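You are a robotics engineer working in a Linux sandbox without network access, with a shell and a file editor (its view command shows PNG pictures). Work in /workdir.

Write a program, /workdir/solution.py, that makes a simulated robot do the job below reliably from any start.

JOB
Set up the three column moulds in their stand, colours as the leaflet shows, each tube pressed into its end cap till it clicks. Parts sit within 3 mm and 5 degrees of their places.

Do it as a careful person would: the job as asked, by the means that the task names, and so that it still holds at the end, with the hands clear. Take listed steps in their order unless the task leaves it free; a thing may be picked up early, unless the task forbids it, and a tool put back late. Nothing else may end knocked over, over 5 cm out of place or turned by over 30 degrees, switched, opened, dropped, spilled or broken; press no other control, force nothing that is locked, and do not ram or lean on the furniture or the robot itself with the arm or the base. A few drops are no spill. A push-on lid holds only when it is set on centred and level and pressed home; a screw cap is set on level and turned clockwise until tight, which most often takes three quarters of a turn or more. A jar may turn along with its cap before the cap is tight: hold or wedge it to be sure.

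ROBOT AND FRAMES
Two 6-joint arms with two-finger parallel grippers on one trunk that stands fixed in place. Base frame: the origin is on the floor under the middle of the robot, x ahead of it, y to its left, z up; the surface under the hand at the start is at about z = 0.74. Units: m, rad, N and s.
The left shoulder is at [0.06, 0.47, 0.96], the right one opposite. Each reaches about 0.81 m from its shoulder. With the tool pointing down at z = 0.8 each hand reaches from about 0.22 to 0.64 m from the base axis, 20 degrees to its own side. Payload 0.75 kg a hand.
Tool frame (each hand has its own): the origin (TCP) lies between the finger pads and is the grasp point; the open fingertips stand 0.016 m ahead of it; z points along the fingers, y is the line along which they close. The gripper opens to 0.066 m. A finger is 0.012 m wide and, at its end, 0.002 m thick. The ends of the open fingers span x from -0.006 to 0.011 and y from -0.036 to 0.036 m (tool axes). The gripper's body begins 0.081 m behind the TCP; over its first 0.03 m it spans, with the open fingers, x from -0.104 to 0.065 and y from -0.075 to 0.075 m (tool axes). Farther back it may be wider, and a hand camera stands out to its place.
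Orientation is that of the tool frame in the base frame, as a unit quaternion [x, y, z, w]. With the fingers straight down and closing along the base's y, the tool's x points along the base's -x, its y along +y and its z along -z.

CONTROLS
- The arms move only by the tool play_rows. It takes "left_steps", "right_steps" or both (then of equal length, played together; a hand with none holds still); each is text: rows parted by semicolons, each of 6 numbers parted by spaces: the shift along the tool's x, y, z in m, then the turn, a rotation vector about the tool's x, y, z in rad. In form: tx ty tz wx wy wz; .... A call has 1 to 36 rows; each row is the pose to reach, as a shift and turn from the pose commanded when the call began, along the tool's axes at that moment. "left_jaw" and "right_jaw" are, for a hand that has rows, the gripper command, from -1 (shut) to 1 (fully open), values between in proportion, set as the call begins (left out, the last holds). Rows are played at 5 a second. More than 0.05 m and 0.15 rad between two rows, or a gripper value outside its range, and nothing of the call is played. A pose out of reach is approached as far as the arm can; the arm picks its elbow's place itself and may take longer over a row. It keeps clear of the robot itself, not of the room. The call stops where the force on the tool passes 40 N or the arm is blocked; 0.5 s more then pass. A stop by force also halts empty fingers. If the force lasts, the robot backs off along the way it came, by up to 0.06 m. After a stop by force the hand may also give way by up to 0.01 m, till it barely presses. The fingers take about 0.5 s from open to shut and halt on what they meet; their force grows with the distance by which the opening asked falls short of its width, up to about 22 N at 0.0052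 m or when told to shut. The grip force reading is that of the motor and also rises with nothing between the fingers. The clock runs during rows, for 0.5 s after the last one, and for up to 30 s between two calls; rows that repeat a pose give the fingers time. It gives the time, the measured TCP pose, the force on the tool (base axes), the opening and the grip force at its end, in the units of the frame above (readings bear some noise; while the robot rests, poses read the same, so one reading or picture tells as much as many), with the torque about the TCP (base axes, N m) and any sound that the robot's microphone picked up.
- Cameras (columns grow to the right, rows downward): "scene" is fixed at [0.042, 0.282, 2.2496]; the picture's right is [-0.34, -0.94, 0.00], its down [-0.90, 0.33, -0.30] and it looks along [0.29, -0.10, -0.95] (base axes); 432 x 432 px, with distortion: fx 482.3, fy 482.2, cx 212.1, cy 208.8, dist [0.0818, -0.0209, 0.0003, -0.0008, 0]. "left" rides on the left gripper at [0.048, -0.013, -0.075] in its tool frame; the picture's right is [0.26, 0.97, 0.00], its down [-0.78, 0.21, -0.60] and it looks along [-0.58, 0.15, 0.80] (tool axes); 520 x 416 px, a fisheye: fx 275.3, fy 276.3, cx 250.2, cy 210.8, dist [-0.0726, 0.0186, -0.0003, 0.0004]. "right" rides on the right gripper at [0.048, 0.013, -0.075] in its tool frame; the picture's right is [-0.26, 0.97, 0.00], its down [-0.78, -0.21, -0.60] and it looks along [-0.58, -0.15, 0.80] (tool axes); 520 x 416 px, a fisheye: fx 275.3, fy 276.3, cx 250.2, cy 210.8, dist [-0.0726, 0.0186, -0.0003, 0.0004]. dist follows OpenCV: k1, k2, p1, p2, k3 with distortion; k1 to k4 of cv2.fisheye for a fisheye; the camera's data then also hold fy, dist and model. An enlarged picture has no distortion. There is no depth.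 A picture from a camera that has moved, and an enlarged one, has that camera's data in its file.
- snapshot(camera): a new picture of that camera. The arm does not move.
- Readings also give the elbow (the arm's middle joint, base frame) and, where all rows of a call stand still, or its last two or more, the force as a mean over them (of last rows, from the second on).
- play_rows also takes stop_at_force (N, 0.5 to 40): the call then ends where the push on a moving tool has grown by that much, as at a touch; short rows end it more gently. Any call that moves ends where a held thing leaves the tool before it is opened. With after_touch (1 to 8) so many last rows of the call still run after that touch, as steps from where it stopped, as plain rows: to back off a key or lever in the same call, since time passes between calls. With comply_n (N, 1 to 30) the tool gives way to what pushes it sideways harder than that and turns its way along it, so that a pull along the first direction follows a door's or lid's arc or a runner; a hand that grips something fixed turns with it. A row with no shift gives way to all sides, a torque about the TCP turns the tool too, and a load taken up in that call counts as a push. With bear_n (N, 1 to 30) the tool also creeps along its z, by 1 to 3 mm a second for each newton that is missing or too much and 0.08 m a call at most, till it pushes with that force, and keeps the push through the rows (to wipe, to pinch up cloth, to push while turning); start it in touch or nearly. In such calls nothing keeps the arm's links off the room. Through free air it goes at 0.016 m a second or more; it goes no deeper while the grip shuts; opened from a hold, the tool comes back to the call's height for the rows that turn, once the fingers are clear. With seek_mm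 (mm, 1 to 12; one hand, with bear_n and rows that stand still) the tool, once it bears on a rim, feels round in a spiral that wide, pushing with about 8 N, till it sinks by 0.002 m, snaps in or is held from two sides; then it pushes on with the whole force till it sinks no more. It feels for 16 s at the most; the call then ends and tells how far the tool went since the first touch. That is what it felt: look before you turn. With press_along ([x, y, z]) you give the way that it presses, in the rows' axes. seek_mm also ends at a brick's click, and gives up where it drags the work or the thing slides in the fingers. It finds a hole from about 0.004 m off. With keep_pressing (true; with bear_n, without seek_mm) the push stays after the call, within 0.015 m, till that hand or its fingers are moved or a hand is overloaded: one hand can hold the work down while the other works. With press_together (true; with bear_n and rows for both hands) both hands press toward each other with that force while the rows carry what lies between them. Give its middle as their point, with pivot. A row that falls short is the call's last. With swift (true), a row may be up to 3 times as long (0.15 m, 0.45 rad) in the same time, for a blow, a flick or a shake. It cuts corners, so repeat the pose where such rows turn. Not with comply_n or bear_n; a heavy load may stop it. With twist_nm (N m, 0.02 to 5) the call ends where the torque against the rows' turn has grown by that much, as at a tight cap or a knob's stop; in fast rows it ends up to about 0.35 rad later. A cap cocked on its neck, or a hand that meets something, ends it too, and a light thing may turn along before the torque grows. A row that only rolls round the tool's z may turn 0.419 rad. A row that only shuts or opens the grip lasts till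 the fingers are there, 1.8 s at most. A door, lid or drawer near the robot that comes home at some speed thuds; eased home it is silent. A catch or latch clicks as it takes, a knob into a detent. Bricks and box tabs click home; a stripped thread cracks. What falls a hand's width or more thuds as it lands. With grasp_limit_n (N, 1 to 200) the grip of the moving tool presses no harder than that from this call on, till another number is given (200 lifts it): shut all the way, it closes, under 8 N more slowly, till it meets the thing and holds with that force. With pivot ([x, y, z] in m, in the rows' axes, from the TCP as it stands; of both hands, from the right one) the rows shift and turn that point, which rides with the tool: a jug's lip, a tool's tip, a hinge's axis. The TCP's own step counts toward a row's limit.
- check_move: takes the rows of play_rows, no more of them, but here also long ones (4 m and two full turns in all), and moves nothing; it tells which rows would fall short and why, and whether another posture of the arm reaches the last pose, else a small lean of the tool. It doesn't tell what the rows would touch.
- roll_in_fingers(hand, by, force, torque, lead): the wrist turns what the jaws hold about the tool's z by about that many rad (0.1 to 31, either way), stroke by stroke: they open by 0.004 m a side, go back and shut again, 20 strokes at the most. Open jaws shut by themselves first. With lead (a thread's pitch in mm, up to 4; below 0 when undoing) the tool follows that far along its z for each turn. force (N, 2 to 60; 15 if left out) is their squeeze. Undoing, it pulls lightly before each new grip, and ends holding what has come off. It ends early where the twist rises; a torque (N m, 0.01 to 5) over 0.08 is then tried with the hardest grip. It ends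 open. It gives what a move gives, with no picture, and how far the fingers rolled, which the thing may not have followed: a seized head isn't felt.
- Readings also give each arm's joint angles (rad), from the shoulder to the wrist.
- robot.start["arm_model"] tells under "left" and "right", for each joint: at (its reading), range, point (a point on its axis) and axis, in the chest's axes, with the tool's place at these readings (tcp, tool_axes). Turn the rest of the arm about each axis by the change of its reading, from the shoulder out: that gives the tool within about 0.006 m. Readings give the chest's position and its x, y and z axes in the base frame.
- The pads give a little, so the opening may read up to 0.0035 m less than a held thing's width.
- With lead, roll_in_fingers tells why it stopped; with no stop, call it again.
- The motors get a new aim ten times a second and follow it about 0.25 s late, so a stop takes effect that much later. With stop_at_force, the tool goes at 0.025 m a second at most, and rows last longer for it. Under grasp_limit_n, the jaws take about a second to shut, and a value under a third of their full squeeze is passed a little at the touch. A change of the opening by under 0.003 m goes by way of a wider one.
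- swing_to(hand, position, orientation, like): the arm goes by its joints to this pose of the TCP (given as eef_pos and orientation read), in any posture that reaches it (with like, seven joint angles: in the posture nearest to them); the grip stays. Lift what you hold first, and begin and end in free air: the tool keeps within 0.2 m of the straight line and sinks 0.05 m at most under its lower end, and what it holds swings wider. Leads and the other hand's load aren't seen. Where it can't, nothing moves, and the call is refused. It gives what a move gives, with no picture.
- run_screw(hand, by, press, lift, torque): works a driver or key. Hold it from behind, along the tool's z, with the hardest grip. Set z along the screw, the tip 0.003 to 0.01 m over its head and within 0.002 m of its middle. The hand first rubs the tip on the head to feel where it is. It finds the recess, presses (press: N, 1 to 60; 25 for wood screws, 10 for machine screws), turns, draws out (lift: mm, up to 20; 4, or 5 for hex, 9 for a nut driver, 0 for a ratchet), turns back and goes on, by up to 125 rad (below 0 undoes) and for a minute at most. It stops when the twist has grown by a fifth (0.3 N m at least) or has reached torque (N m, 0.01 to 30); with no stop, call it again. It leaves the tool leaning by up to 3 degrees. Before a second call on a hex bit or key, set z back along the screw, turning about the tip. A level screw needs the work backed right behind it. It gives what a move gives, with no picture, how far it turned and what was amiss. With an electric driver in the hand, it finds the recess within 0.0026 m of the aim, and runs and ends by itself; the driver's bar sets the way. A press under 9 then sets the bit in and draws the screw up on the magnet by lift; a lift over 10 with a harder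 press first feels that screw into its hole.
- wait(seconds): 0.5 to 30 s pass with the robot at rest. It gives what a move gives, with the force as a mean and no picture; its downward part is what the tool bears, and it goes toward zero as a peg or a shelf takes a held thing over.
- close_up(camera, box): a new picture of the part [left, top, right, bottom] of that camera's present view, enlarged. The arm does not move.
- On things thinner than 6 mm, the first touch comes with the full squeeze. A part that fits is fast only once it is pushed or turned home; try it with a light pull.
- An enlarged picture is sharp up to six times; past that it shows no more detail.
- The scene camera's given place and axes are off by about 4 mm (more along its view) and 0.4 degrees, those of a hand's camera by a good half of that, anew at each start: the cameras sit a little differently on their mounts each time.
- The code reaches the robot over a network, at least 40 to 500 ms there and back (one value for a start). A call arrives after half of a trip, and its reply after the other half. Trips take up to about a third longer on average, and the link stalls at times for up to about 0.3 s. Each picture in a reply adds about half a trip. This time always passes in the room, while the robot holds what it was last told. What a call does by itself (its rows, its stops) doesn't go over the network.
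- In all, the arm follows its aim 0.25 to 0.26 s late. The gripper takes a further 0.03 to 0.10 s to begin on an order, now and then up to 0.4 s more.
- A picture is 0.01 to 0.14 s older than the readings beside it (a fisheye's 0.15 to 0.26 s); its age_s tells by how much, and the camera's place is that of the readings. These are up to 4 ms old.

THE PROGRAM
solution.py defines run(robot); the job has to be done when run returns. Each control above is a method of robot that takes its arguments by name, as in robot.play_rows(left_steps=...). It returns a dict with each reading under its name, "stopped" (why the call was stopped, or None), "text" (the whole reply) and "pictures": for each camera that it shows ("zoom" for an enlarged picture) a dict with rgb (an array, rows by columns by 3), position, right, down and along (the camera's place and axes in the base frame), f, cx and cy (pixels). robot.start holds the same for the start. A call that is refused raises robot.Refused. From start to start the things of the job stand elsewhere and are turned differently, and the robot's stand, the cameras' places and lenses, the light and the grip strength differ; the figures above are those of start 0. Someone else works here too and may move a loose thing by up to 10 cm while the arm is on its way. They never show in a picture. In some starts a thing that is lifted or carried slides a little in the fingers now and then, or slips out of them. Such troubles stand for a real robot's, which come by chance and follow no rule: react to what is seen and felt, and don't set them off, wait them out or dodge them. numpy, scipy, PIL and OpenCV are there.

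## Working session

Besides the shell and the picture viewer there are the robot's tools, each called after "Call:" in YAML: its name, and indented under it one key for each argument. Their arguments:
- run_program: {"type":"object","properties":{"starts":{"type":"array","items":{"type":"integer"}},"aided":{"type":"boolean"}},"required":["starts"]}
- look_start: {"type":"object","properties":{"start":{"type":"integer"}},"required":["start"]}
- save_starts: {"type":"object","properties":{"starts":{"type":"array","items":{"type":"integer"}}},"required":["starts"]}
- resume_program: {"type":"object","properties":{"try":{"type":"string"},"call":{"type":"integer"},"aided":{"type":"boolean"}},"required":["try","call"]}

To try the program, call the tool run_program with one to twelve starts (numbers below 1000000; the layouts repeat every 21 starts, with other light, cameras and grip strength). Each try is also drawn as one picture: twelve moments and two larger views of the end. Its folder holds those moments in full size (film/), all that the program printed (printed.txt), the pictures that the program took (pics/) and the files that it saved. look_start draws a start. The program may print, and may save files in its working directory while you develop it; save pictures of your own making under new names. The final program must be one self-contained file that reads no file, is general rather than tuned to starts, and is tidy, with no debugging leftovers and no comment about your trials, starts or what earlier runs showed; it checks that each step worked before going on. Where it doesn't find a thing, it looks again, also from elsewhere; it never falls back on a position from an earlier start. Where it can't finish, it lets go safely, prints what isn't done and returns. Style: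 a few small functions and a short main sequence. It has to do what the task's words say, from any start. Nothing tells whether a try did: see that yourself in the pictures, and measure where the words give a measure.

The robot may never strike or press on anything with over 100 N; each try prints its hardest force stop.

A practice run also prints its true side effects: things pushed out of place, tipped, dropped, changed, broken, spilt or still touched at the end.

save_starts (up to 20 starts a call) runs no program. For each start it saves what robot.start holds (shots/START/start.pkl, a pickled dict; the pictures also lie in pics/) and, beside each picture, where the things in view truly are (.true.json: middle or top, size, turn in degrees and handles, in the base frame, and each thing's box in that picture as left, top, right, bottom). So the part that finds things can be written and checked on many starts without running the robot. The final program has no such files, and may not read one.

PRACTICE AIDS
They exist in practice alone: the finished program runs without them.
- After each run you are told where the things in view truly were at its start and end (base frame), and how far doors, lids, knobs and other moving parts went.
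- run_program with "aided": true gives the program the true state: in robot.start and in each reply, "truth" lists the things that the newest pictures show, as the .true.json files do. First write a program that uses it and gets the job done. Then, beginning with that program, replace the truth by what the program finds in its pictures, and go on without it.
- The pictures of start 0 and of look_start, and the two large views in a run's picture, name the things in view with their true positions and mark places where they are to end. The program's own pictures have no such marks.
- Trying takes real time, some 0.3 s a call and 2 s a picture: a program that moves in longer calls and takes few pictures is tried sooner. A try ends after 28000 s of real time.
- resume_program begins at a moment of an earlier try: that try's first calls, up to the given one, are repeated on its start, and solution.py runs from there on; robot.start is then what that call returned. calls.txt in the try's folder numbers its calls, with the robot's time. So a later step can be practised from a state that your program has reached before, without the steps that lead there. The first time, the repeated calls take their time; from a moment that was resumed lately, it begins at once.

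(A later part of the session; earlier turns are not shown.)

```bash
cd /workdir && cat src/d_bench.py src/e_plan.py
```

```text
# ---------------------------------------------------------------- the bench as the scene camera shows it

PAINTS = ("purple", "teal", "yellow")
BOARD_FROM_STAND = shift((-0.07, 0, 0))
LEAFLET_LEAN, LEAFLET_Z = 1.08, 0.873
SEAT = {"cap": 10.5, "yoke": 68, "tube": 13.2, "rod": 13.2, "guide": 115.2}  # mm over the stand's foot
LYING = {"cap": np.pi / 2, "guide": np.pi / 2, "tube": 1.545, "rod": 1.69}  # tilt of a part on its side


class Bench:
    """What stands where."""

    def __init__(self, robot):
        self.robot, self.camera = robot, View(robot.start["pictures"]["scene"]).pose
        self.arms = [Arm(robot, "left"), Arm(robot, "right")]
        self.stand, self.board, self.leaflet = Thing("stand", "wooden"), Thing("board", "green"), Thing("leaflet", "white")
        self.parts = [Thing("yoke", "wooden"), *(Thing(*name) for name in [("cap", "orange"), ("tube", "white")] * 3),
                      *(Thing(kind, colour) for kind in ("guide", "rod") for colour in PAINTS)]

    def things(self, *without):
        held = [arm.held for arm in self.arms]
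        return [t for t in (self.stand, self.board, self.leaflet, *self.parts) if t.pose is not None and t not in (*without, *held)]

    def other(self, arm):
        return self.arms[arm is self.arms[0]]

    def look(self, centre, radius):
        return close_up(self.robot, "scene", self.camera, np.asarray(centre, float), radius)

    def seat(self, kind, slot):
        """Where a part belongs; slots count from the left."""
        return self.stand.pose @ shift(np.array([0, (1 - slot) * PITCH, SEAT[kind]]) * MM)

    def rested(self, part):
        """The part's pose, moved up or down onto whatever is under it."""
        points, fixtures = surface(part), [t for t in self.things() if t.kind in ("stand", "board")]
        for level in (BOARD_Z + 0.01,) if part.kind == "yoke" else (TABLE_Z, BOARD_Z, BOARD_Z + 0.018):
            lift = Z * (level - points[:, 2].min())
            if distance(fixtures, points + lift).min() > -0.0035:
                break
        return shift(lift) @ part.pose


def attitudes(kind, upset):
    """The ways in which a thing may stand, or lie when upset."""
    if kind == "leaflet":
        return turn(Z, np.arange(-0.5, 0.51, 0.035)) @ turn(Y, -LEAFLET_LEAN)
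    if kind not in ROUND:
        return turn(Z, np.arange(-1.56, 1.6, 0.04) if upset else np.arange(-0.2, 0.21, 0.04))
    return [turn(Y, np.pi), *turn(Z, np.arange(36) * np.pi / 18) @ turn(Y, LYING[kind])] if upset else [np.eye(4)]


def candidates(views, thing, upset):
    """Poses at which the thing's outline and colour show in wide views, best first."""
    step = 0.1 if thing.kind in ROUND else 0.2
    cells = np.array(list(product(np.arange(0.23, 0.9, step), np.arange(-0.55, 0.71, step), [BOARD_Z])))
    owner = np.argmin([abs(view.project(cells) / view.size - 0.5).max(1) for view in views], axis=0)
    poses = [shift(-thing.at(a).middle * (1, 1, 0) - Z * surface(thing.at(a))[:, 2].min()) @ a for a in attitudes(thing.kind, upset)]
    grain, found = 0.0015 if len(poses) == 1 else 0.0032, []
    for k, view in enumerate(views):
        mask = view.mask(thing.colour)
        spots = view.on_level(np.argwhere(mask)[::5, ::-1], BOARD_Z + thing.at(poses[0]).middle[2])
        starts = [shift(cell) @ pose for cell in cells[owner == k] if (norm(spots - cell, axis=1) < 0.8 * step).sum() > 5 for pose in poses]
        if starts:
            rough = distinct(thing, match(view, thing, starts, 0.55 * step, mask=mask, grain=grain), 8)
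            again = [shift(grounded(view, thing.at(pose), p)) @ p for pose in rough for p in poses]
            found += match(view, thing, again, 0.2 * step, mask=mask, grain=grain)
    DEV.note("cands", str(thing), upset, sorted(found, key=lambda f: -f[0])[:200])  #DEV
    return distinct(thing, [f for f in found if f[0] > 0.12], 7)


def grounded(view, thing, pose):
    """The point on the board over which the thing's middle appears, if it has the height that this pose gives it."""
    height = thing.at(pose).middle[2]
    return view.on_level(view.project(thing.middle), BOARD_Z + height) - Z * height


def distinct(thing, scored, most):
    kept = []
    for _, pose in sorted(scored, key=lambda f: -f[0]):
        if len(kept) < most and all(norm(thing.at(pose).middle - thing.at(p).middle) > 0.04 for p in kept):
            kept.append(pose)
    return kept


def inspect(bench, thing):
    """Fits the thing in a close view of where it seems to be."""
    view = bench.look(thing.middle, 0.03 + norm(surface(thing) - thing.middle, axis=1).max())
    screens = [t for t in bench.things() if t.kind in ROUND and norm(t.middle - thing.middle) > 0.03]
    upright = thing.kind in ROUND and abs(thing.pose[2, 2]) > 0.8
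    variants = leans(*(0.18, 0.33) * (thing.kind in ("cap", "guide"))) if upright else [np.r_[0 * Z, a * Z] for a in np.arange(-0.12, 0.13, 0.02)]
    fit = locate(view, thing, loose(0.03, 0.1, 0.002), 0.02, screens, variants)
    if thing.kind in SEAT:
        fit = refine(view, [thing.at(fit.pose)], loose(0.03, 0.05, 0.0003), screens, bench.rested(thing.at(fit.pose)), (3, 2, 1.5))
    points, pixels, _ = view.outline([thing.at(fit.pose)], screens)
    coloured = cv2.dilate(view.mask(thing.colour), np.ones((7, 7)))[tuple(pixels.astype(int).T[::-1])].sum() / (len(points) + 1)
    DEV.say("inspect", thing, fit, "col %.2f" % coloured)  #DEV
    return fit if fit.share > 0.5 and coloured > 0.35 else None


def search(bench, things, views):
    """Gives a pose to as many of the things, which are all alike, as the wide views show."""
    model = things[0]
    for upset in (False, True):
        for pose in candidates(views, model, upset):
            known = [t.middle for t in bench.things() if t.kind == model.kind or (t.kind in ROUND and model.kind in ROUND)]
            fit = all(norm(model.at(pose).middle - m) > 0.03 for m in known) and inspect(bench, model.at(pose))
            if fit and all(norm(model.at(fit.pose).middle - m) > 0.03 for m in known):
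                things.pop().pose = fit.pose
            if not things:
                return


def level_camera(bench):
    """The stand is level on its board, which tells how the scene camera is off."""
    view = bench.look(bench.stand.middle, 0.19)
    seen = locate(view, bench.stand, loose(0.03, 0.1), 0.01).pose
    bench.stand.pose = shift((*seen[:2, 3], BOARD_Z)) @ turn(Z, np.arctan2(-seen[0, 1], seen[1, 1]))
    bench.camera, bench.board.pose = bench.stand.pose @ inv(seen) @ bench.camera, bench.stand.pose @ BOARD_FROM_STAND


def survey(bench):
    """Finds every thing that has no pose, with the arms drawn aside; looks again with them elsewhere."""
    for waist in (1.45, 2.0, 0.9):
        missing = [t for t in (bench.stand, bench.leaflet, *bench.parts) if t.pose is None]
        if not missing:
            return
        for arm in bench.arms:
            travel(bench, arm, np.r_[arm.side * waist, PARKED[1:]])
        views = [bench.look((x, y, TABLE_Z), 0.32) for x in (0.36, 0.68) for y in (-0.38, 0.05, 0.48)]
        for name in dict.fromkeys(map(str, missing)):
            wide = [bench.look((0.65, 0.05, BOARD_Z), 0.5)] if name.split()[1] not in ROUND else views
            search(bench, [t for t in missing if str(t) == name], [View(v.lens, bench.camera) for v in wide])
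            if bench.stand.pose is None:
                break
            if bench.board.pose is None:
                level_camera(bench)


def read_leaflet(bench):
    """The colours of the moulds from left to right, as the leaflet's view from above shows them."""
    panel = np.array([[(x, y, 0) for y in range(-100, -205, -1)] for x in range(-30, -140, -1)]) * MM
    points = apply(bench.leaflet.pose, panel)
    view = bench.look(points.mean((0, 1)), 0.09)
    patch = View(dict(view.lens, rgb=cv2.remap(view.rgb, np.float32(view.project(points)), None, cv2.INTER_LINEAR)))
    DEV.note("panel", patch.rgb)  #DEV
    r, g, b = np.moveaxis(np.log(cv2.GaussianBlur(patch.rgb, (0, 0), 3) + 5.0), 2, 0)
    signs = {"purple": np.minimum(b - g, 2 * (r - g)), "teal": np.minimum(g - r, b - r), "yellow": (g - b) - 1.5 * (r - g)}
    spots = {colour: np.unravel_index(sign.argmax(), sign.shape) for colour, sign in signs.items()}
    order = sorted(spots, key=lambda colour: spots[colour][1])
    DEV.say("leaflet", spots)  #DEV
    if abs(np.diff([spots[colour] for colour in order], axis=0) - (0, 21)).max() > 12:
        raise Setback("the leaflet's colours can't be read")
    return order


# ---------------------------------------------------------------- planning

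# Ways to hold a part: place on it (y, z in mm), mm ahead of the TCP, least and most degrees off its axis, cost.
HOLDS = {"cap": [(0, 19, 8, 0, 56, 0), (0, 6, 8, 128, 144, 1)],
         "guide": [(0, 17.5, 8, 0, 56, 0), (0, 11.5, 8, 128, 144, 1)],
         "tube": [(0, 102, 5, 0, 64, 0), (0, 84, 4, 56, 104, 1), (0, 26, 4, 88, 136, 2)],
         "rod": [(0, 132, 4, 24, 80, 0), (0, 105, 12, 48, 96, 2), (0, 45, 10, 64, 144, 3)],
         "yoke": [(y, 8, 8, 0, 48, 0) for y in (-PITCH / 2, PITCH / 2)]}
WIDTH = {"cap": 0.057, "guide": 0.055, "tube": 0.053, "rod": 0.008, "yoke": 0.022}
DEPTH = {"cap": 0.0075, "yoke": 0.021, "tube": 0.067, "rod": 0.11, "guide": 0.042}  # from first touch to seated
RISE = 0.04
Plan = namedtuple("Plan", "cost arm hold pick_spin put_spin goal")


def gape(part):
    return min(OPEN, WIDTH[part.kind] + 0.016)


def room(things, points):
    """How much room the points have to the things and the table."""
    low, high = points.reshape(-1, 3).min(0), points.reshape(-1, 3).max(0)
    near = [t for t in things if t.kind not in ROUND or norm(t.middle - t.middle.clip(low, high)) < 0.11]
    return np.minimum(distance(near, points), points[..., 2] - TABLE_Z)


def strain(q):
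    """How awkward postures are; infinite if they are out of reach."""
    _, lift, elbow, twist, pitch, roll = np.moveaxis(q, -1, 0)
    cost = (np.exp((0.55 - elbow) / 0.1) + np.exp((elbow - 2.6) / 0.1) + np.exp((lift - 1.15) / 0.03) + np.exp((0.27 - pitch) / 0.08)
            + 0.15 * twist ** 2 + 0.06 * roll ** 2 + np.exp((abs(roll) - 2.9) / 0.06))
    return np.nan_to_num(cost, nan=np.inf)


def crowding(things, arm, q, opening):
    """How near the arm comes to things in these postures; infinite if it would touch."""
    gaps = room(things, arm.body(q, opening))
    gaps[..., 2 * len(FINGER):] -= 0.004
    return np.where(gaps.min(-1) < -0.001, np.inf, 0.5 * np.exp(-gaps / 0.004).sum(-1))


def holds(kind):
    for y, z, ahead, least, most, cost in HOLDS[kind]:
        for lean in {k * a for a in range(least, most + 1, 8) for k in (-1, 1)}:
            hold = shift((0, y * MM, z * MM)) @ turn(Y, np.pi - np.radians(lean)) @ shift((-4 * MM, 0, -ahead * MM))
            yield hold, cost + ((abs(lean) - 24) / 60) ** 2


def plan_move(bench, arm, part, start, goal, depth=0.0):
    """The best way for the arm to take the part from start and lower it by depth into the goal."""
    things = bench.things(part)
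    spins = turn(Z, np.arange(0, 2 * np.pi, np.pi / 18 if part.kind in ROUND else np.pi))
    ends = [shift(np.outer((0, 0.5, 1), Z * rise))[:, None] @ pose @ spins
            for pose, rise in ((start, RISE), (shift(Z * 0.002) @ goal, max(RISE, depth + 0.02)))]
    options = []
    for hold, cost in holds(part.kind):
        postures = np.array([arm.solve(poses @ hold) for poses in ends])
        costs = strain(postures).max(1) + cost / 2
        options.append((costs.min(1).sum(), hold, postures, costs))
    best = Plan(np.inf, arm, None, None, None, goal)
    for bound, hold, postures, costs in sorted(options, key=lambda option: option[0]):
        if bound >= best.cost:
            break
        for q, cost in zip(postures, costs):
            cost[cost < np.inf] += crowding(things, arm, q[:, cost < np.inf], gape(part)).max(0)
        if costs.min(1).sum() < best.cost:
            best = Plan(costs.min(1).sum(), arm, hold, *spins[costs.argmin(1)], goal)
    return best


def free_spots(bench, part, arms, radius):
    """A few level, empty places on the board or just before it, handy for the arms."""
    edge = SHAPES["board"][0].size[0] * MM
    rows = [(x, 0) for x in np.linspace(radius - edge, edge - radius, 9)] + [(-edge - 0.036, TABLE_Z - BOARD_Z)] * (radius < 0.04)
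    spots = apply(bench.board.pose, np.array([(x, y, z) for x, z in rows for y in np.arange(radius - 0.42, 0.42 - radius, 0.02)]))
    battens = Thing("battens", "wooden", bench.board.pose @ shift((-0.085, 0, 0)))
    space = distance([battens, *bench.things(part, bench.board)], spots + Z * 0.012) - radius
    cost = np.max([abs(norm((spots - arm.shoulder)[:, :2], axis=1) - 0.45) for arm in arms], axis=0) + 0.15 * np.exp(-space / 0.02)
    chosen = []
    for k in np.argsort(cost + 0.06 * (spots[:, 2] < BOARD_Z - 0.004)):
        if space[k] > 0.004 and len(chosen) < 4 and all(norm(spots[k] - spot) > 0.05 for spot in chosen):
            chosen.append(spots[k])
    return chosen


def plan_next(bench, part, goal):
    """The part's next move: into its goal, else to a place from where a hand can take it on."""
    def best(plans):
        return min(plans, key=lambda plan: plan.cost, default=Plan(np.inf, *[None] * 5))

    def by_way_of(first, pose, onward):
        plan = plan_move(bench, first, part, part.pose, pose)
        return plan._replace(cost=plan.cost + 3 + onward(pose).cost) if plan.cost < np.inf else plan

    def finish(pose):
        return best(plan_move(bench, arm, part, pose, goal, DEPTH[part.kind]) for arm in bench.arms)

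    plan = finish(part.pose) if tilt(part.pose) < 0.7 else best([])
    near = min(bench.arms, key=lambda arm: norm(arm.shoulder - part.middle))
    if plan.cost > 8 and part.kind in ROUND:
        far = min(bench.arms, key=lambda arm: norm(arm.shoulder - goal[:3, 3]))
        plan = best([plan, *(by_way_of(near, shift(spot), finish) for spot in free_spots(bench, part, (near, far), 0.034))])
    if plan.cost == np.inf and part.kind in ROUND:
        plan = best(plan_move(bench, near, part, part.pose, pose) for pose in lying_poses(bench, part, near))
    if plan.cost == np.inf:
        raise Setback(f"no hand can take the {part} where it is")
    DEV.say("plan", part, plan)  #DEV
    return plan


def lying_poses(bench, part, arm):
    """Places to lay the part on its side, across the arm's way, so that it can be stood up from there."""
    for spot, side in product(free_spots(bench, part, [arm], HEIGHT[part.kind] * MM / 2 + 0.03), (-1.2, 0, 1.2)):
        away = spot - arm.shoulder
        attitude = turn(Z, np.arctan2(away[1], away[0]) + side) @ turn(Y, -LYING[part.kind])
        yield bench.rested(part.at(shift(spot - part.at(attitude).middle) @ attitude))


def spaced(arm, corners):
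    """Postures along the way through the corners, a row apart, gently at both ends."""
    tools = arm.tool(corners)
    lengths = [max(norm(difference(a, b)[:3]) / 0.034, norm(p - q) / 0.15, 0.01) for a, b, p, q in zip(tools, tools[1:], corners, corners[1:])]
    marks = np.r_[0, np.cumsum(lengths)]
    steps = np.minimum(1, 0.35 * np.minimum(k := np.arange(1, int(marks[-1]) + 4), k[::-1]))
    return np.stack([np.interp(np.cumsum(steps) / steps.sum() * marks[-1], marks, joint) for joint in corners.T], 1)


def travel(bench, arm, goal):
    """Takes the arm, with what it holds, to a posture by the shortest of some detours that is clear."""
    if abs(goal - arm.q).max() < 0.03:
        return
    things, other = bench.things(), cKDTree(bench.other(arm).body(bench.other(arm).q))
    load = surface(arm.held.at(arm.grip)) if arm.held else np.zeros((1, 3))

    def gaps(path):
        points = np.concatenate([arm.body(path), apply(arm.tool(path), load)], 1)
        return np.minimum(room(things, points).min(1), other.query(points[:, ::3], distance_upper_bound=0.08)[0].min(1) - 0.03)

    def detours(q):
        inward = -np.array([np.cos(q[0]), np.sin(q[0]), 0])
        moves = [Z * up + inward * back for up in (0, 0.03, 0.06, 0.1, 0.15, 0.21) for back in (0, 0.05, 0.13) if up or back]
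        return [q, *(p for p in arm.solve(shift(moves) @ arm.tool(q)) if abs(p - q).max() < 1.5)]

    ways = [np.array([arm.q, a, b, goal]) for a in detours(arm.q) for b in detours(goal)]
    ends, end_gaps, best = arm.tool(ways[0][::3])[:, None, :3, 3], gaps(ways[0][::3])[:, None], (-np.inf, None)
    for way in sorted(ways, key=lambda way: norm(np.diff(way, axis=0) * (1, 1, 1, 0.3, 0.3, 0.3), axis=1).sum()):
        path = spaced(arm, way)
        wanted = (end_gaps - 0.003 + 0.15 * norm(arm.tool(path)[:, :3, 3] - ends, axis=2)).min(0).clip(None, 0.025)
        best = max(best, ((gaps(path) - wanted).min(), path), key=lambda option: option[0])
        if best[0] >= 0:
            break
    DEV.say("travel", arm.name, "spare %.3f rows %d" % (best[0], len(best[1])))  #DEV
    if best[0] < -0.02:
        raise Setback(f"the {arm.name} arm has no clear way")
    arm.follow(best[1])


def vantages(bench, arm, target, ranges, busy=np.full((1, 3), 9.0)):
    """Clear postures in which the arm's camera looks down at the target from one of the ranges."""
    sight = turn(Y, 0.25)[:3, :3] @ unit(-arm.mount[:3, 3])
    bearing = np.arctan2(*(target - arm.shoulder)[1::-1])
    stances = [(lean, 0) for lean in (0.15, 0.3, 0.45, 0.6)] + [(lean, roll) for lean in (0.85, 1.0, 1.15) for roll in (-2.8, 2.8)]
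    q = arm.solve(np.array([shift(target) @ turn(Z, bearing + side) @ turn(Y, np.pi - lean) @ turn(Z, roll) @ shift(-arm.mount[:3, 3] - reach * sight)
                            for side in np.arange(-0.75, 0.8, 0.25) for lean, roll in stances for reach in ranges]))
    q = q[strain(q) < 2.5]
    points = arm.body(q, OPEN)[:, ::2]
    return q[(room(bench.things(), points).min(1) > 0.025) & (cKDTree(busy).query(points, distance_upper_bound=0.1)[0].min(1) > 0.065)]


def calibrate(bench, arm):
    """Finds how the hand's camera sits by its fingers, then how the arm's readings are off by views of the stand."""
    options = vantages(bench, arm, bench.stand.middle, (0.26, 0.33, 0.4))
    chosen = [options[np.argmax(arm.tool(options)[:, 2, 3] - abs(options[:, 5]))]]
    while len(chosen) < DEV.views:
        chosen.append(options[np.argmax(norm(options[:, None] - chosen, axis=2).min(1) - 9 * (options[:, 5] * arm.side < -2))])
    for q in chosen:
        travel(bench, arm, q)
        if not arm.sightings:
            view = close_up(bench.robot, arm.name, arm.mount, 0 * Z, 0.055)
            fingers = Thing("fingers", "black", np.eye(4))
            fit = locate(view, fingers, loose(0.003, 0.002), 0.007, (), depths_and_rolls(view, fingers, 0.06, 0))
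            DEV.say("fingers", fit)  #DEV
            arm.mount = inv(fit.pose) @ arm.mount if fit.share > 0.6 else arm.mount
        steadied(bench, arm, bench.stand.middle, 0.16, rough=len(arm.sightings) < 3)
    if len(arm.sightings) < 2:
        raise Setback(f"the {arm.name} camera does not find the stand")


def steadied(bench, arm, centre, radius, rough=False):
    """A view by the arm's camera, its pose corrected by the stand in it; None if the stand isn't made out."""
    view, stand, screens = arm.look(centre, radius), bench.stand, bench.things(bench.stand, bench.board)
    for spread, slack in [(0.045, loose(0.02, 0.1))] * rough + [(0.012, loose(0.005, 0.02))]:
        variants = depths_and_rolls(view, stand, *((0.06, 0.12) if spread > 0.02 else (0, 0.02)))
        fit = locate(view, stand, slack, spread, screens, variants)
        view.pose = stand.pose @ inv(fit.pose) @ view.pose
    DEV.say("steadied", arm.name, "%.2f" % fit.share, difference(view.pose @ inv(arm.mount), arm.tool()))  #DEV
    if fit.share < 0.5:
        return None
    arm.learn(view.pose)
    return view
```

```bash
cd /workdir && cat src/f_job.py src/z_dev.py dev/x1.py build.py mont.py summ.py; ls dev runs
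```

```text
def run(robot):
    pass


# ---------------------------------------------------------------- development harness
import pickle, time, traceback


class Dev:
    views = 4

    def __init__(self):
        self.log, self.t0, self.n, self.zooms, self.truth, self.clock, self.spent = [], time.time(), 0, 0, [], 0, {}

    def fmt(self, a):
        if isinstance(a, Fit):
            return f"fit[{self.fmt(a.pose)} s{a.share:.2f} n{a.count:.0f}]"
        if isinstance(a, Plan):
            z = a.hold[:3, 2]
            return f"plan[{a.cost:.1f} {a.arm.name} h{a.hold[2, 3] * 1000:.0f} lean{np.degrees(np.arctan2(z[0], -z[2])):.0f} goal {self.fmt(a.goal)}]"
        if isinstance(a, np.ndarray) and a.shape == (4, 4):
            return "(%.1f %.1f %.1f t%.1f)" % (*(a[:3, 3] * 1000), np.degrees(tilt(a)))
        if isinstance(a, np.ndarray) and a.shape == (6,):
            return "<%.1f %.1f %.1f|%.1f %.1f %.1f>" % (*(a[:3] * 1000), *np.degrees(a[3:]))
        return str(a)

    def say(self, *a):
        line = f"#{self.n} z{self.zooms} {self.clock:.0f}s/{time.time() - self.t0:.0f} " + " ".join(map(self.fmt, a))
        with open("trace.txt", "a") as f:
            f.write(line + "\n")

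    def note(self, *a):
        self.log.append((self.n, self.zooms) + a)

    def fit(self, view, thing, best, screens):
        pack = lambda t: (t.kind, t.colour, t.pose)
        self.note("fit", view.lens.get("number"), view.pose, pack(thing), tuple(best), [pack(t) for t in screens])

    def true(self, thing):
        ts = [t for t in self.truth if t["name"].endswith(thing.kind)]
        t = min(ts, key=lambda t: norm(t["centre"] - thing.middle), default=None)
        return t and f"true({t['centre'][0] * 1000:.0f} {t['centre'][1] * 1000:.0f} {t['centre'][2] * 1000:.0f} t{t['tilt']})"

    def state(self, bench):
        pack = lambda t: (t.pose, t.slot)
        arms = [{k: (bench.parts.index(v) if isinstance(v, Thing) else list(v) if isinstance(v, list) else v) for k, v in vars(a).items() if k not in ("robot", "sounds")} for a in bench.arms]
        self.note("state", bench.camera, [pack(t) for t in (bench.stand, bench.board, bench.leaflet, *bench.parts)], arms)
        self.say("STATE")
        self.save()

    def restore(self, bench, run, call):
        log = pickle.load(open(f"/workdir/runs/{run}/log.pkl", "rb"))
        _, _, _, bench.camera, things, arms = [e for e in log if e[2] == "state" and e[0] == call][-1]
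        for t, (pose, slot) in zip((bench.stand, bench.board, bench.leaflet, *bench.parts), things):
            t.pose, t.slot = pose, slot
        for a, d in zip(bench.arms, arms):
            vars(a).update(d)
            a.held = None if a.held is None else bench.parts[a.held]
        self.n = call

    def save(self):
        pickle.dump(self.log, open("log.pkl", "wb"))


class Spy:
    def __init__(self, robot):
        self.robot, self.start, self.Refused = robot, dict(robot.start), robot.Refused
        DEV.truth = robot.start.get("truth", [])

    def __getattr__(self, name):
        def call(**k):
            t = time.time()
            r = getattr(self.robot, name)(**k)
            DEV.n += 1
            DEV.spent[name] = DEV.spent.get(name, 0) + time.time() - t
            DEV.truth, DEV.clock = r.get("truth", DEV.truth), r.get("clock", DEV.clock)
            if "zoom" in r.get("pictures", {}):
                DEV.zooms += 1
                r["pictures"]["zoom"]["number"] = DEV.zooms
            DEV.note("call", name, k, {a: b for a, b in r.items() if a != "pictures"})
            extra = [l for l in r["text"].split("\n") if not l.startswith(("left_", "right_", "clock", "chest", "left joints", "right joints"))]
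            if extra and name != "close_up":
                DEV.say("REPLY", name, r["stopped"], extra)
            return r
        return call


DEV = Dev()
job = run


def run(robot):
    try:
        spy = Spy(robot)
        if "arm_model" in robot.start and len(robot.start.get("pictures", {})) == 3:
            pickle.dump(robot.start, open("start.pkl", "wb"))
        (globals().get("experiment") or job)(spy)
    except Exception:
        DEV.say(traceback.format_exc())
        print(traceback.format_exc()[-700:])
    finally:
        DEV.say("END", {k: round(v) for k, v in DEV.spent.items()})
        DEV.save()
def experiment(robot):
    bench=Bench(robot);DEV.views=8
    survey(bench)
    for t in (bench.stand,bench.leaflet,*bench.parts): DEV.say('FOUND',t,None if t.pose is None else shift(t.middle-t.pose[:3,3])@t.pose,None if t.pose is None else DEV.true(t))
    try: DEV.say(read_leaflet(bench))
    except Setback as e: DEV.say(e)
    for arm in bench.arms:
        calibrate(bench,arm);travel(bench,arm,arm.parked)
    DEV.state(bench)
"""build.py [dev [experiment.py] | final]"""
import sys,glob
mode=sys.argv[1] if len(sys.argv)>1 else 'dev'
s=''.join(open(f).read() for f in sorted(glob.glob('/workdir/src/[a-y]_*.py')))
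lib=s+open('/workdir/src/z_dev.py').read()
open('/workdir/dev/lib.py','w').write(lib)
if mode=='final':
    s=''.join(l for l in s.splitlines(True) if not l.rstrip().endswith('#DEV'));assert 'DEV' not in s
else: s=lib+''.join(open(f).read() for f in sys.argv[2:])
compile(s,'solution.py','exec');open('/workdir/solution.py','w').write(s);print(len(s.splitlines()),'lines')
import sys,cv2,numpy as np
def mont(ims,cols,size=None):
    if size: ims=[cv2.resize(i,(size,int(size*i.shape[0]/i.shape[1])),interpolation=cv2.INTER_AREA if size<i.shape[1] else cv2.INTER_CUBIC) for i in ims]
    h=max(i.shape[0] for i in ims);w=max(i.shape[1] for i in ims)
    rows=(len(ims)+cols-1)//cols
    o=np.zeros((rows*h,cols*w,3),np.uint8)
    for k,i in enumerate(ims):
        o[k//cols*h:k//cols*h+i.shape[0],k%cols*w:k%cols*w+i.shape[1]]=i
    return o
if __name__=='__main__':
    out,cols,size=sys.argv[1],int(sys.argv[2]),int(sys.argv[3])
    ims=[]
    for f in sys.argv[4:]:
        i=cv2.imread(f); cv2.putText(i,f.split('/')[-1][:-4],(3,14),0,0.5,(255,0,255),1); ims.append(i)
    cv2.imwrite(out,mont(ims,cols,size))
import json,pickle,sys
for s in range(21):
    things={}
    for ss in (s,s+21):
      if ss>39: continue
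      for c in ['scene','left','right']:
        for t in json.load(open(f'shots/{ss}/pics/000_{c}.true.json'))['things']:
            things[(t['name'],tuple(t.get('centre',t.get('top',[]))))]=t
    p=pickle.load(open(f'shots/{s}/start.pkl','rb'))['pictures']['scene']
    o=f"== {s} cam{p['position'].round(2).tolist()} f{p['f']:.0f} "
    last=None
    for k in sorted(things):
        t=things[k]
        if t['name'] in('column mould board',): continue
        n=t['name'].split()[-1]
        if n!=last: o+=f' | {n}:'
        last=n
        c=t['centre']
        o+=f" ({c[0]*1000:.0f},{c[1]*1000:.0f},{c[2]*1000:.0f}"+(f" t{t['tilt']}" if t['tilt'] else '')+(f" y{t['yaw']:.0f}" if t['tilt']>40 or n in('yoke','stand','leaflet') and t['yaw']!=-90 else '')+")"
    print(o)
dev:
base.py
dims.py
e1.py
e2.py
e3.py
e4.py
g1.py
g2.py
g3.py
g4.py
g5.py
g6.py
lib.py
vis.py
x1.py

runs:
002_start1
004_start5
005_start0
006_start19
007_start6
008_start6
009_start6
010_start1
```

```bash
cd /workdir && python3 summ.py; cat runs/010_start1/trace.txt | cut -c1-220; ls runs/010_start1 runs/010_start1/pics | head -40
```

```text
== 0 cam[0.04, 0.28, 2.25] f482  | stand: (552,120,793) | cap: (378,530,761) (397,335,761) (397,421,761) | leaflet: (772,211,873 y-83) | tube: (530,619,795) (542,335,804) (545,454,804) | rod: (380,-179,824) (462,-184,824) (586,-74,824) | guide: (310,29,754 t11) (472,-376,750) (608,-200,759) | yoke: (397,120,765)
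== 1 cam[0.17, 0.32, 1.9] f406  | stand: (552,70,793) | cap: (396,519,757 t11) (397,285,761) (397,371,761) | leaflet: (767,84,873 y-94) | tube: (509,562,766 t89 y175) (542,285,804) (542,371,804) | rod: (594,-138,824) (657,-415,815) (736,-204,752 t97 y92) | guide: (316,-170,755 t16) (421,-265,759) (453,-154,759) | yoke: (397,70,765)
== 2 cam[0.12, 0.17, 1.94] f326  | stand: (502,120,793) | cap: (347,335,761) (347,421,761) (378,562,758 t12) | leaflet: (730,86,873) | tube: (492,335,804) (492,421,804) (512,620,766 t89 y1) | rod: (442,-269,824) (555,-146,824) (569,-371,815) | guide: (310,-280,759) (341,-95,759) (416,-368,750) | yoke: (347,120,765)
== 3 cam[0.27, 0.4, 1.87] f338  | stand: (552,20,793) | cap: (397,235,761) (397,321,761) (406,455,759 t15) | tube: (469,534,766 t89 y-158) (469,535,766 t89 y-158) (542,235,804) (542,321,804) | rod: (336,-461,815) (337,-461,815) (515,-391,824) (591,-265,824) | guide: (310,-364,754 t12) (367,-247,759) (592,-361,759) | yoke: (397,20,765)
== 4 cam[0.17, 0.32, 1.92] f394  | stand: (552,20,793) | cap: (397,235,761) (397,321,761) (422,450,760 t18) (422,451,760 t18) | tube: (542,235,804) (542,321,804) (586,523,766 t89 y6) (586,524,766 t89 y6) | rod: (303,-334,815) (497,-327,824) (577,-378,824) | guide: (345,-187,759) (368,-469,750) (494,-201,759) | yoke: (397,20,765)
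== 5 cam[0.02, -0.86, 1.98] f589  | stand: (552,-30,793) | cap: (397,185,761) (397,271,761) (528,468,752) | tube: (531,361,804) (542,185,804) (542,271,804) | rod: (468,-444,824) (487,-320,824) (586,-346,824) | guide: (389,-336,759) (397,-245,759) (412,-549,750) | yoke: (397,-30,765)
== 6 cam[-0.02, 0.34, 2.22] f440  | stand: (552,20,793) | cap: (397,235,761) (397,321,761) (397,407,761) | tube: (542,235,804) (542,321,804) (635,527,795) | rod: (345,-215,824) (491,-393,824) (615,-459,815) | guide: (321,-366,756 t19) (424,-296,759) (622,-307,759) | yoke: (397,20,765)
== 7 cam[-0.01, 0.07, 1.93] f352  | stand: (602,70,793) | cap: (447,285,761) (447,371,761) (481,506,759 t15) | tube: (592,285,804) (592,371,804) (666,575,795) | rod: (352,-133,815) (393,-343,824) (626,-156,824) | guide: (359,64,751 t1) (458,-419,750) (661,-438,750) | yoke: (447,70,765)
== 8 cam[0.15, 0.06, 1.9] f318  | stand: (552,20,793) | cap: (364,405,761) (397,235,761) (397,321,761) | tube: (420,549,795) (514,370,804) (542,235,804) | rod: (305,-130,815) (350,-373,824) (450,-184,824) | guide: (381,-302,759) (477,-420,756 t16) (607,-299,759) | yoke: (397,20,765)
== 9 cam[0.1, 0.26, 1.89] f386  | stand: (552,20,793) | cap: (397,235,761) (397,321,761) (409,512,752) | tube: (510,503,795) (542,235,804) (542,321,804) | rod: (359,-457,815) (557,-177,824) (587,-487,815) | guide: (316,-245,755 t16) (571,-337,759) (577,-246,759) | yoke: (397,20,765)
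== 10 cam[0.07, -0.12, 2.21] f501  | stand: (602,70,793) | cap: (447,285,761) (447,371,761) (481,498,761 t20) | tube: (585,273,804) (592,371,804) (613,458,804) | rod: (526,-137,824) (556,-411,815) (663,-122,824) | guide: (360,19,754 t10) (372,-271,757 t20) (427,-423,750) | yoke: (447,70,765)
== 11 cam[0.06, 0.14, 1.84] f333  | stand: (502,70,793) | cap: (339,483,761) (347,285,761) (347,371,761) | leaflet: (733,-38,873 y-88) | tube: (473,478,804) (492,285,804) (492,371,804) | rod: (326,-246,824) (428,-248,824) (550,-158,824) | guide: (323,-340,759) (426,-174,759) (568,-289,759) | yoke: (347,70,765)
== 12 cam[0.15, 0.17, 1.86] f375  | stand: (552,120,793) | cap: (396,529,761) (397,335,761) (397,421,761) | leaflet: (792,139,873 y-80) | tube: (542,335,804) (542,421,804) (542,507,804) | rod: (425,-383,815) (425,-382,815) (523,-97,824) (610,-146,824) | guide: (316,-86,755 t15) (366,-177,759) (644,-242,756 t18) | yoke: (397,120,765)
== 13 cam[0.16, 0.24, 1.96] f418  | stand: (552,120,793) | cap: (371,330,761) (395,459,761) (427,568,757 t11) | tube: (542,335,804) (542,421,804) (590,535,804) | rod: (400,-89,824) (603,-412,752 t97 y175) (610,-92,824) | guide: (310,-104,754 t12) (467,-224,759) (615,-166,759) | yoke: (397,120,765)
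== 14 cam[0.16, -0.05, 2.01] f329  | stand: (552,70,793) | cap: (394,482,761) (397,285,761) (420,396,761) | tube: (533,558,795) (542,285,804) (542,371,804) | rod: (555,-209,824) (623,-173,824) (684,-447,752 t97 y180) | guide: (336,-159,759) (404,-408,750) (451,-261,759) | yoke: (397,70,765)
== 15 cam[-0.31, -0.88, 2.28] f589  | stand: (452,70,793) | cap: (297,285,761) (297,371,761) (364,561,752) | leaflet: (686,84,873 y-83) | tube: (442,285,804) (442,371,804) (599,471,766 t89 y-85) | rod: (198,-176,815) (294,-237,824) (298,-317,824) | guide: (406,-454,750) (502,-224,759) (535,-340,757 t21) (536,-340,757 t21) | yoke: (297,70,765)
== 16 cam[-0.0, -0.08, 2.25] f492  | stand: (552,70,793) | cap: (397,285,761) (397,371,761) (576,574,752) | leaflet: (750,115,873 y-89) | tube: (542,285,804) (542,371,804) (600,466,804) | rod: (474,-419,815) (480,-277,824) (539,-197,824) | guide: (317,-297,756 t16) (335,-210,759) (620,-212,759) | yoke: (397,70,765)
== 17 cam[0.03, 0.11, 2.23] f465  | stand: (552,20,793) | cap: (397,235,761) (397,321,761) (409,523,752) | tube: (542,235,804) (542,321,804) (561,525,795) | rod: (307,-314,815) (409,-461,815) (551,-343,824) | guide: (306,-11,751 t1) (470,-299,759) (511,-195,759) | yoke: (397,20,765)
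== 18 cam[0.24, 0.44, 1.87] f339  | stand: (552,70,793) | cap: (342,576,752) (397,285,761) (397,371,761) | leaflet: (778,172,873 y-96) | tube: (519,567,795) (542,285,804) (542,371,804) | rod: (458,-419,815) (478,-305,824) (573,-157,824) | guide: (312,-109,755 t14) (323,-252,757 t21) (324,-252,757 t21) (630,-301,759) | yoke: (397,70,765)
== 19 cam[0.25, -0.04, 1.97] f352  | stand: (602,20,793) | cap: (447,235,761) (447,321,761) (447,520,752) | tube: (569,395,804) (592,235,804) (601,482,795) | rod: (530,-399,824) (651,-197,824) (759,-445,815) | guide: (360,-367,754 t11) (423,-245,759) (545,-299,759) | yoke: (447,20,765)
== 20 cam[-0.03, 0.13, 1.85] f349  | stand: (552,20,793) | cap: (397,235,761) (397,321,761) (494,543,752) | leaflet: (753,83,873 y-92) | tube: (537,440,804) (542,235,804) (542,321,804) | rod: (424,-188,824) (445,-274,824) (540,-256,824) | guide: (315,-1,755 t15) (336,-277,759) (470,-402,759) | yoke: (397,20,765)
#0 z0 0s/0 travel left spare 0.208 rows 21
#1 z0 6s/4 travel right spare 0.291 rows 20
#10 z8 13s/14 inspect wooden stand fit[(556.8 68.1 750.8 t0.8) s0.93 n558] col 1.00
#13 z11 13s/19 inspect white leaflet fit[(747.4 85.9 879.2 t59.0) s1.00 n281] col 0.80
#15 z13 13s/21 inspect wooden yoke fit[(399.1 70.5 765.4 t1.5) s0.85 n368] col 1.00
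#16 z14 13s/23 inspect orange cap fit[(403.6 370.3 751.7 t11.9) s0.67 n106] col 0.99
#17 z15 13s/23 inspect orange cap fit[(400.2 283.7 746.8 t1.0) s0.99 n195] col 0.99
#18 z16 13s/24 inspect orange cap fit[(398.5 516.2 741.9 t9.7) s0.94 n179] col 0.99
#19 z17 13s/26 inspect white tube fit[(547.4 284.0 740.4 t0.2) s0.95 n252] col 0.72
#20 z18 13s/26 inspect white tube fit[(547.4 370.7 740.4 t0.3) s0.96 n258] col 0.70
#21 z19 13s/27 inspect white tube fit[(484.1 558.6 741.3 t3.0) s0.15 n-77] col 0.26
#22 z20 13s/28 inspect white tube fit[(714.7 323.4 740.8 t2.1) s0.18 n-64] col 0.17
#23 z21 13s/29 inspect white tube fit[(782.3 270.3 740.8 t1.7) s0.23 n-46] col 0.21
#24 z22 13s/29 inspect white tube fit[(712.8 273.8 740.4 t0.7) s0.22 n-50] col 0.24
#25 z23 13s/30 inspect white tube fit[(564.5 374.4 741.2 t2.7) s0.16 n-50] col 0.19
#26 z24 13s/37 inspect white tube fit[(819.3 403.2 767.4 t90.5) s0.58 n112] col 0.53
#27 z25 13s/38 inspect purple guide fit[(459.1 -158.8 740.2 t1.1) s0.74 n152] col 1.00
#28 z26 13s/39 inspect teal guide fit[(426.8 -270.6 740.2 t1.1) s0.71 n140] col 1.00
#29 z27 13s/41 inspect yellow guide fit[(319.6 -177.1 747.9 t22.4) s0.63 n125] col 0.96
#30 z28 13s/42 inspect purple rod fit[(661.3 -415.4 740.2 t0.8) s0.82 n172] col 0.98
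#31 z29 13s/43 inspect teal rod fit[(427.8 -271.7 750.2 t3.1) s0.15 n-30] col 0.41
#32 z30 13s/46 inspect teal rod fit[(666.3 -205.1 758.8 t96.1) s0.59 n95] col 0.98
#33 z31 13s/48 inspect yellow rod fit[(597.9 -138.8 749.0 t0.2) s0.83 n178] col 0.90
#33 z31 13s/48 FOUND wooden stand (555.0 69.2 758.0 t0.0) None
#33 z31 13s/48 FOUND white leaflet (747.4 85.9 879.2 t59.0) None
#33 z31 13s/48 FOUND wooden yoke (399.0 70.3 771.4 t1.5) true(397 70 765 t0)
#33 z31 13s/48 FOUND orange cap (398.4 518.2 753.7 t9.7) true(396 519 757 t11)
#33 z31 13s/48 FOUND white tube (816.5 348.3 766.9 t90.5) true(542 371 804 t0)
#33 z31 13s/48 FOUND orange cap (400.0 283.8 758.8 t1.0) true(397 285 761 t0)
#33 z31 13s/48 FOUND white tube (547.1 370.7 795.4 t0.3) true(542 371 804 t0)
#33 z31 13s/48 FOUND orange cap (401.1 370.0 763.5 t11.9) true(397 371 761 t0)
#33 z31 13s/48 FOUND white tube (547.2 284.0 795.4 t0.2) true(542 285 804 t0)
#33 z31 13s/48 FOUND purple guide (459.0 -158.6 750.7 t1.1) true(453 -154 759 t0)
#33 z31 13s/48 FOUND teal guide (426.7 -270.5 750.7 t1.1) true(421 -265 759 t0)
#33 z31 13s/48 FOUND yellow guide (318.1 -173.4 757.6 t22.4) true(316 -170 755 t16)
#33 z31 13s/48 FOUND purple rod (661.9 -416.4 815.1 t0.8) true(657 -415 815 t0)
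#33 z31 13s/48 FOUND teal rod (740.9 -204.4 750.8 t96.1) true(736 -204 752 t97)
#33 z31 13s/48 FOUND yellow rod (597.6 -138.6 824.0 t0.2) true(594 -138 824 t0)
#34 z32 13s/48 leaflet {'purple': (np.int64(57), np.int64(28)), 'teal': (np.int64(106), np.int64(56)), 'yellow': (np.int64(56), np.int64(56))}
#34 z32 13s/48 the leaflet's colours can't be read
#34 z32 13s/48 travel left spare 0.171 rows 23
#36 z33 44s/55 fingers fit[(0.1 0.3 -0.2 t0.2) s0.99 n150]
#37 z34 44s/58 steadied left 0.91 <1.8 0.7 0.8|-2.9 1.6 3.3>
#37 z34 44s/58 travel left spare 0.030 rows 25
#40 z35 56s/67 steadied left 0.87 <1.8 -1.0 0.5|-0.6 -0.1 -0.1>
#40 z35 56s/67 travel left spare 0.039 rows 34
#43 z36 73s/81 steadied left 0.84 <0.7 2.4 -1.0|0.4 0.4 0.1>
#43 z36 73s/81 travel left spare 0.060 rows 24
#45 z37 81s/87 steadied left 0.89 <-0.4 -0.4 0.5|0.2 0.0 0.1>
#45 z37 81s/87 travel left spare 0.004 rows 32
#48 z38 96s/97 steadied left 0.90 <0.0 0.4 0.1|-0.1 -0.1 0.1>
#48 z38 96s/97 travel left spare 0.033 rows 24
#51 z39 107s/105 steadied left 0.92 <-1.0 -0.6 -0.7|0.0 -0.1 0.1>
#51 z39 107s/105 travel left spare 0.049 rows 17
#53 z40 112s/109 steadied left 0.87 <0.1 -1.2 1.4|0.3 0.1 0.0>
#53 z40 112s/109 travel left spare 0.112 rows 16
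#55 z41 120s/114 steadied left 0.86 <0.2 -1.8 1.5|0.2 0.3 0.2>
#55 z41 120s/114 travel left spare 0.141 rows 22
#56 z41 128s/120 travel right spare 0.155 rows 25
#59 z42 137s/129 fingers fit[(-1.4 0.6 2.5 t0.1) s0.92 n135]
#60 z43 137s/131 steadied right 0.85 <2.9 2.4 -2.0|-1.8 -2.5 3.1>
#60 z43 137s/131 travel right spare 0.026 rows 25
#63 z44 149s/142 steadied right 0.83 <1.8 4.1 2.0|0.4 -0.3 0.5>
#63 z44 149s/142 travel right spare 0.032 rows 34
#66 z45 166s/155 steadied right 0.92 <-1.4 -0.4 -0.6|0.1 -0.2 -0.0>
#66 z45 166s/155 travel right spare 0.103 rows 24
#68 z46 174s/161 steadied right 0.92 <1.2 0.0 0.1|0.1 -0.0 0.1>
#68 z46 174s/161 travel right spare 0.004 rows 31
#71 z47 188s/170 steadied right 0.92 <-0.1 -0.2 1.3|-0.3 -0.0 -0.0>
#71 z47 188s/170 travel right spare 0.010 rows 28
#74 z48 201s/180 steadied right 0.92 <-1.0 0.5 -0.6|0.0 0.1 0.2>
#74 z48 201s/180 travel right spare 0.038 rows 16
#76 z49 207s/184 steadied right 0.92 <-0.2 0.0 1.0|-0.3 0.1 -0.1>
#76 z49 207s/184 travel right spare 0.038 rows 23
#78 z50 213s/190 steadied right 0.90 <-0.9 -0.8 -1.9|-0.2 0.1 0.0>
#78 z50 213s/190 travel right spare 0.131 rows 28
#80 z50 224s/197 STATE
#80 z50 224s/197 END {'play_rows': 126, 'close_up': 47}
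runs/010_start1:
calls.txt
film
film.png
log.pkl
pics
printed.txt
solution.py
start.pkl
trace.txt

runs/010_start1/pics:
000_left.json
000_left.png
000_right.json
000_right.png
000_scene.json
000_scene.png
005_zoom.json
005_zoom.png
006_zoom.json
006_zoom.png
007_zoom.json
007_zoom.png
008_zoom.json
008_zoom.png
009_zoom.json
009_zoom.png
010_zoom.json
010_zoom.png
011_zoom.json
011_zoom.png
012_zoom.json
012_zoom.png
013_zoom.json
013_zoom.png
014_zoom.json
014_zoom.png
015_zoom.json
015_zoom.png
```

View /workdir/start0/pics/000_scene.png

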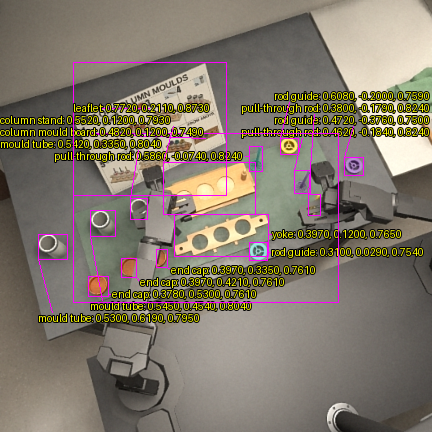

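```bash
cd /workdir && cat > dev/l1.py <<'E'
import pickle,sys,numpy as np,cv2
np.set_printoptions(precision=1,suppress=True,linewidth=200)
log=pickle.load(open(f'/workdir/runs/{sys.argv[1]}/log.pkl','rb'))
for e in log:
    if e[2]=='follow':
        n,z,_,name,q,d,miss,bias,fr,diff,free=e
        print(n,name[0],'d',(d*1000).round(0),'miss',miss*1000,'b',bias*1000,'f',fr*1000,'mm',diff[:3]*1000)
    if e[2]=='panel': cv2.imwrite('/tmp/panel.png',cv2.resize(e[3][...,::-1],None,fx=4,fy=4))
E
python3 dev/l1.py 010_start1; ls runs/010_start1/pics/*.png | wc -l; python3 mont.py /tmp/m.png 3 520 runs/010_start1/pics/015_zoom.png runs/010_start1/pics/036_zoom.png /tmp/panel.png; head -30 runs/010_start1/calls.txt | cut -c1-150
```

```text
1 l d [2210. -790.  543.    2.   92.  757.] miss [-30.  -16.3 -13.5  23.1   1.1 -30. ] b [0. 0. 0. 0. 0. 0.] f [ 4. 20. 12.  7.  7. 10.] mm [-3.8  0.6 -8.4]
2 r d [-2329.  -599.   554.     0.  -110.  -878.] miss [ 17.8 -10.9 -20.6 -17.1   2.8  16. ] b [0. 0. 0. 0. 0. 0.] f [ 4. 20. 12.  7.  7. 10.] mm [-1.2  1.3 -9.3]
35 l d [-2256.   914.  -968.    37.    17.  -121.] miss [ 15.7  -1.   -0.5 -21.    1.8  17.2] b [-16.5  -8.9  -7.4  12.7   0.6 -16.5] f [ 1.  24.1  8.6  7.   7.3  2.5] mm [-2.5 -3.1 -0.5]
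39 l d [  304.  -258.  1500. -2893.  -873.  -373.] miss [12.6 12.7 13.6  2.1  2.1  9.2] b [-7.9 -9.5 -7.7  1.2  1.6 -7. ] f [ 1.  23.8  8.7  1.8  7.7  1. ] mm [ 2.  -7.   9.6]
42 l d [-375. -244. -460. 3574. -177. 3025.] miss [ 4.8  6.4 -1.  -9.2  3.5 12.6] b [-0.9 -2.5 -0.2  2.4  2.8 -2. ] f [ 4.2 20.6 12.1  1.2  7.2  1. ] mm [-1.3 -1.5  3.4]
44 l d [   22.   259.   480.  1827.   229. -2584.] miss [  0.9 -11.2  -2.7   8.9 -12.3  -6.3] b [ 1.7  1.  -0.8 -2.7  4.7  4.9] f [ 3.  19.1 12.4  1.   6.3  4.1] mm [ 0.1  2.4 -3.7]
47 l d [  618.   174.  -815. -3547.    53. -1858.] miss [-5.7 -2.4  5.1  4.3  1.6 -2.8] b [ 2.2 -5.2 -2.2  2.2 -2.1  1.4] f [ 3.2 16.2 11.7  3.2  3.3  5.7] mm [3.1 2.3 1. ]
50 l d [-159. -189.  255.  339. -101. 3151.] miss [ 0.2  3.3 -6.1  0.6  1.5 -4.4] b [-0.9 -6.5  0.5  4.6 -1.2 -0.1] f [ 1.8 15.7 10.5  4.3  3.7  6.4] mm [-1.4  0.6 -0.5]
52 l d [-907.    0.   37. 1831.  419. -437.] miss [  4.1  -3.9   7.1 -11.3 -11.7  11.1] b [-0.8 -4.7 -2.8  4.9 -0.4 -2.5] f [ 1.7 14.8  8.9  4.5  3.3  5.3] mm [ 0.6 -1.5  2.8]
54 l d [  231.  -192.    66.  -618.  -431. -1789.] miss [  3.6   6.1  -7.4 -11.5   1.2   7.4] b [ 1.4 -6.8  1.1 -1.3 -6.8  3.6] f [ 1.  14.8 10.7  1.6  1.   2.6] mm [-1.   1.1  0.7]
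56 l d [2525. -472.  -99. -564.  853. 1000.] miss [-30.  -14.1  -2.1  30.    3.4 -30. ] b [ 3.4 -3.4 -3.  -7.6 -6.2  7.7] f [ 1.9 13.3  8.9  4.5  1.   1. ] mm [-3.1  2.9 -3.7]
58 r d [ 2383.  1023. -1056.   -43.  -153.   104.] miss [ -5.7 -12.1  12.6  12.1   0.7  -7.9] b [  9.8  -6.  -11.3  -9.4   1.6   8.8] f [ 1.  22.7  6.9  7.   6.3  6. ] mm [ 1.   2.8 -2.3]
62 r d [-237. -187. 1234. 2911. -878.  422.] miss [-6.8  5.3  7.6  3.7 -8.9 -7.1] b [  6.7 -12.6  -4.4  -2.8   1.9   4.5] f [ 1.  19.7  3.7  4.   6.1  4. ] mm [-0.4  5.4  7.1]
65 r d [  286.  -145.  -494. -3445.    41. -3235.] miss [-3.   0.7 -2.9  4.6 -2.9 -3.1] b [ 3.  -9.7 -0.3 -0.7 -3.   0.5] f [ 2.7 18.4  5.6  4.9  8.4  2.2] mm [-1.3 -0.1 -0.9]
67 r d [  -11.   -96.   704. -1838.   -15.  2571.] miss [-1.7  6.7  4.7 -8.9  6.4  5. ] b [ 1.3 -9.3 -1.9  1.8 -4.6 -1.2] f [ 1.9 18.2  6.3  3.8  7.6  3. ] mm [-0.1  1.3  3.4]
70 r d [-671.  397. -903. 3530.  383. 2002.] miss [ 2.  -3.3 -0.7 -8.8 -6.9  1.7] b [ 0.4 -5.6  0.7 -3.1 -1.   1.6] f [ 2.4 16.5  7.5  6.   6.   4.3] mm [-0.6  0.  -0.9]
73 r d [ 1027.  -109.   180. -2261.   141. -2855.] miss [ -5.3 -10.9   4.7  14.3  -9.4  -7.6] b [ 1.5 -7.4  0.3 -7.9 -4.8  2.5] f [ 1.9 15.7  7.7  3.8  4.3  4.7] mm [-0.6  1.6 -1.5]
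75 r d [-926.   54. -287. 1748.   84. -374.] miss [ 1.4  1.1  4.  -2.7  2.7  4.8] b [ -1.4 -13.4   3.   -0.  -10.   -1.7] f [ 1.  18.4  8.9  1.   2.   6.6] mm [1.7 0.3 2.3]
77 r d [  910.   441.  -795. -1167.   336.  2579.] miss [  0.8 -23.2  30.    1.6 -24.9  16. ] b [ -0.7 -12.8   5.1  -1.5  -8.5   1. ] f [ 1.  18.7  7.9  1.   2.6  5.4] mm [1.4 1.8 5.3]
80 r d [-2762. -1425.  1486.   565.    21. -1196.] miss [ 23.3   0.8 -19.2 -18.8  16.7  19. ] b [ -0.3 -25.5  21.6  -0.7 -22.2   9.8] f [ 1.2 12.9  1.   1.   1.   9.4] mm [-2.1 -0.2 -5.7]
53
1 6.5 s play_rows
2 12.6 s play_rows
3 12.9 s close_up
4 13.2 s close_up
5 13.6 s close_up
6 13.9 s close_up
7 14.2 s close_up
8 14.6 s close_up
9 14.9 s close_up
10 16.2 s close_up
11 16.9 s close_up
12 17.3 s close_up
13 18.9 s close_up
14 19.5 s close_up
15 20.6 s close_up
16 21.4 s close_up
17 21.8 s close_up
18 22.3 s close_up
19 23.2 s close_up
20 23.6 s close_up
21 24.0 s close_up
22 24.5 s close_up
23 24.9 s close_up
24 25.4 s close_up
25 25.8 s close_up
26 29.7 s close_up
27 30.5 s close_up
28 31.3 s close_up
29 32.1 s close_up
30 32.9 s close_up
```

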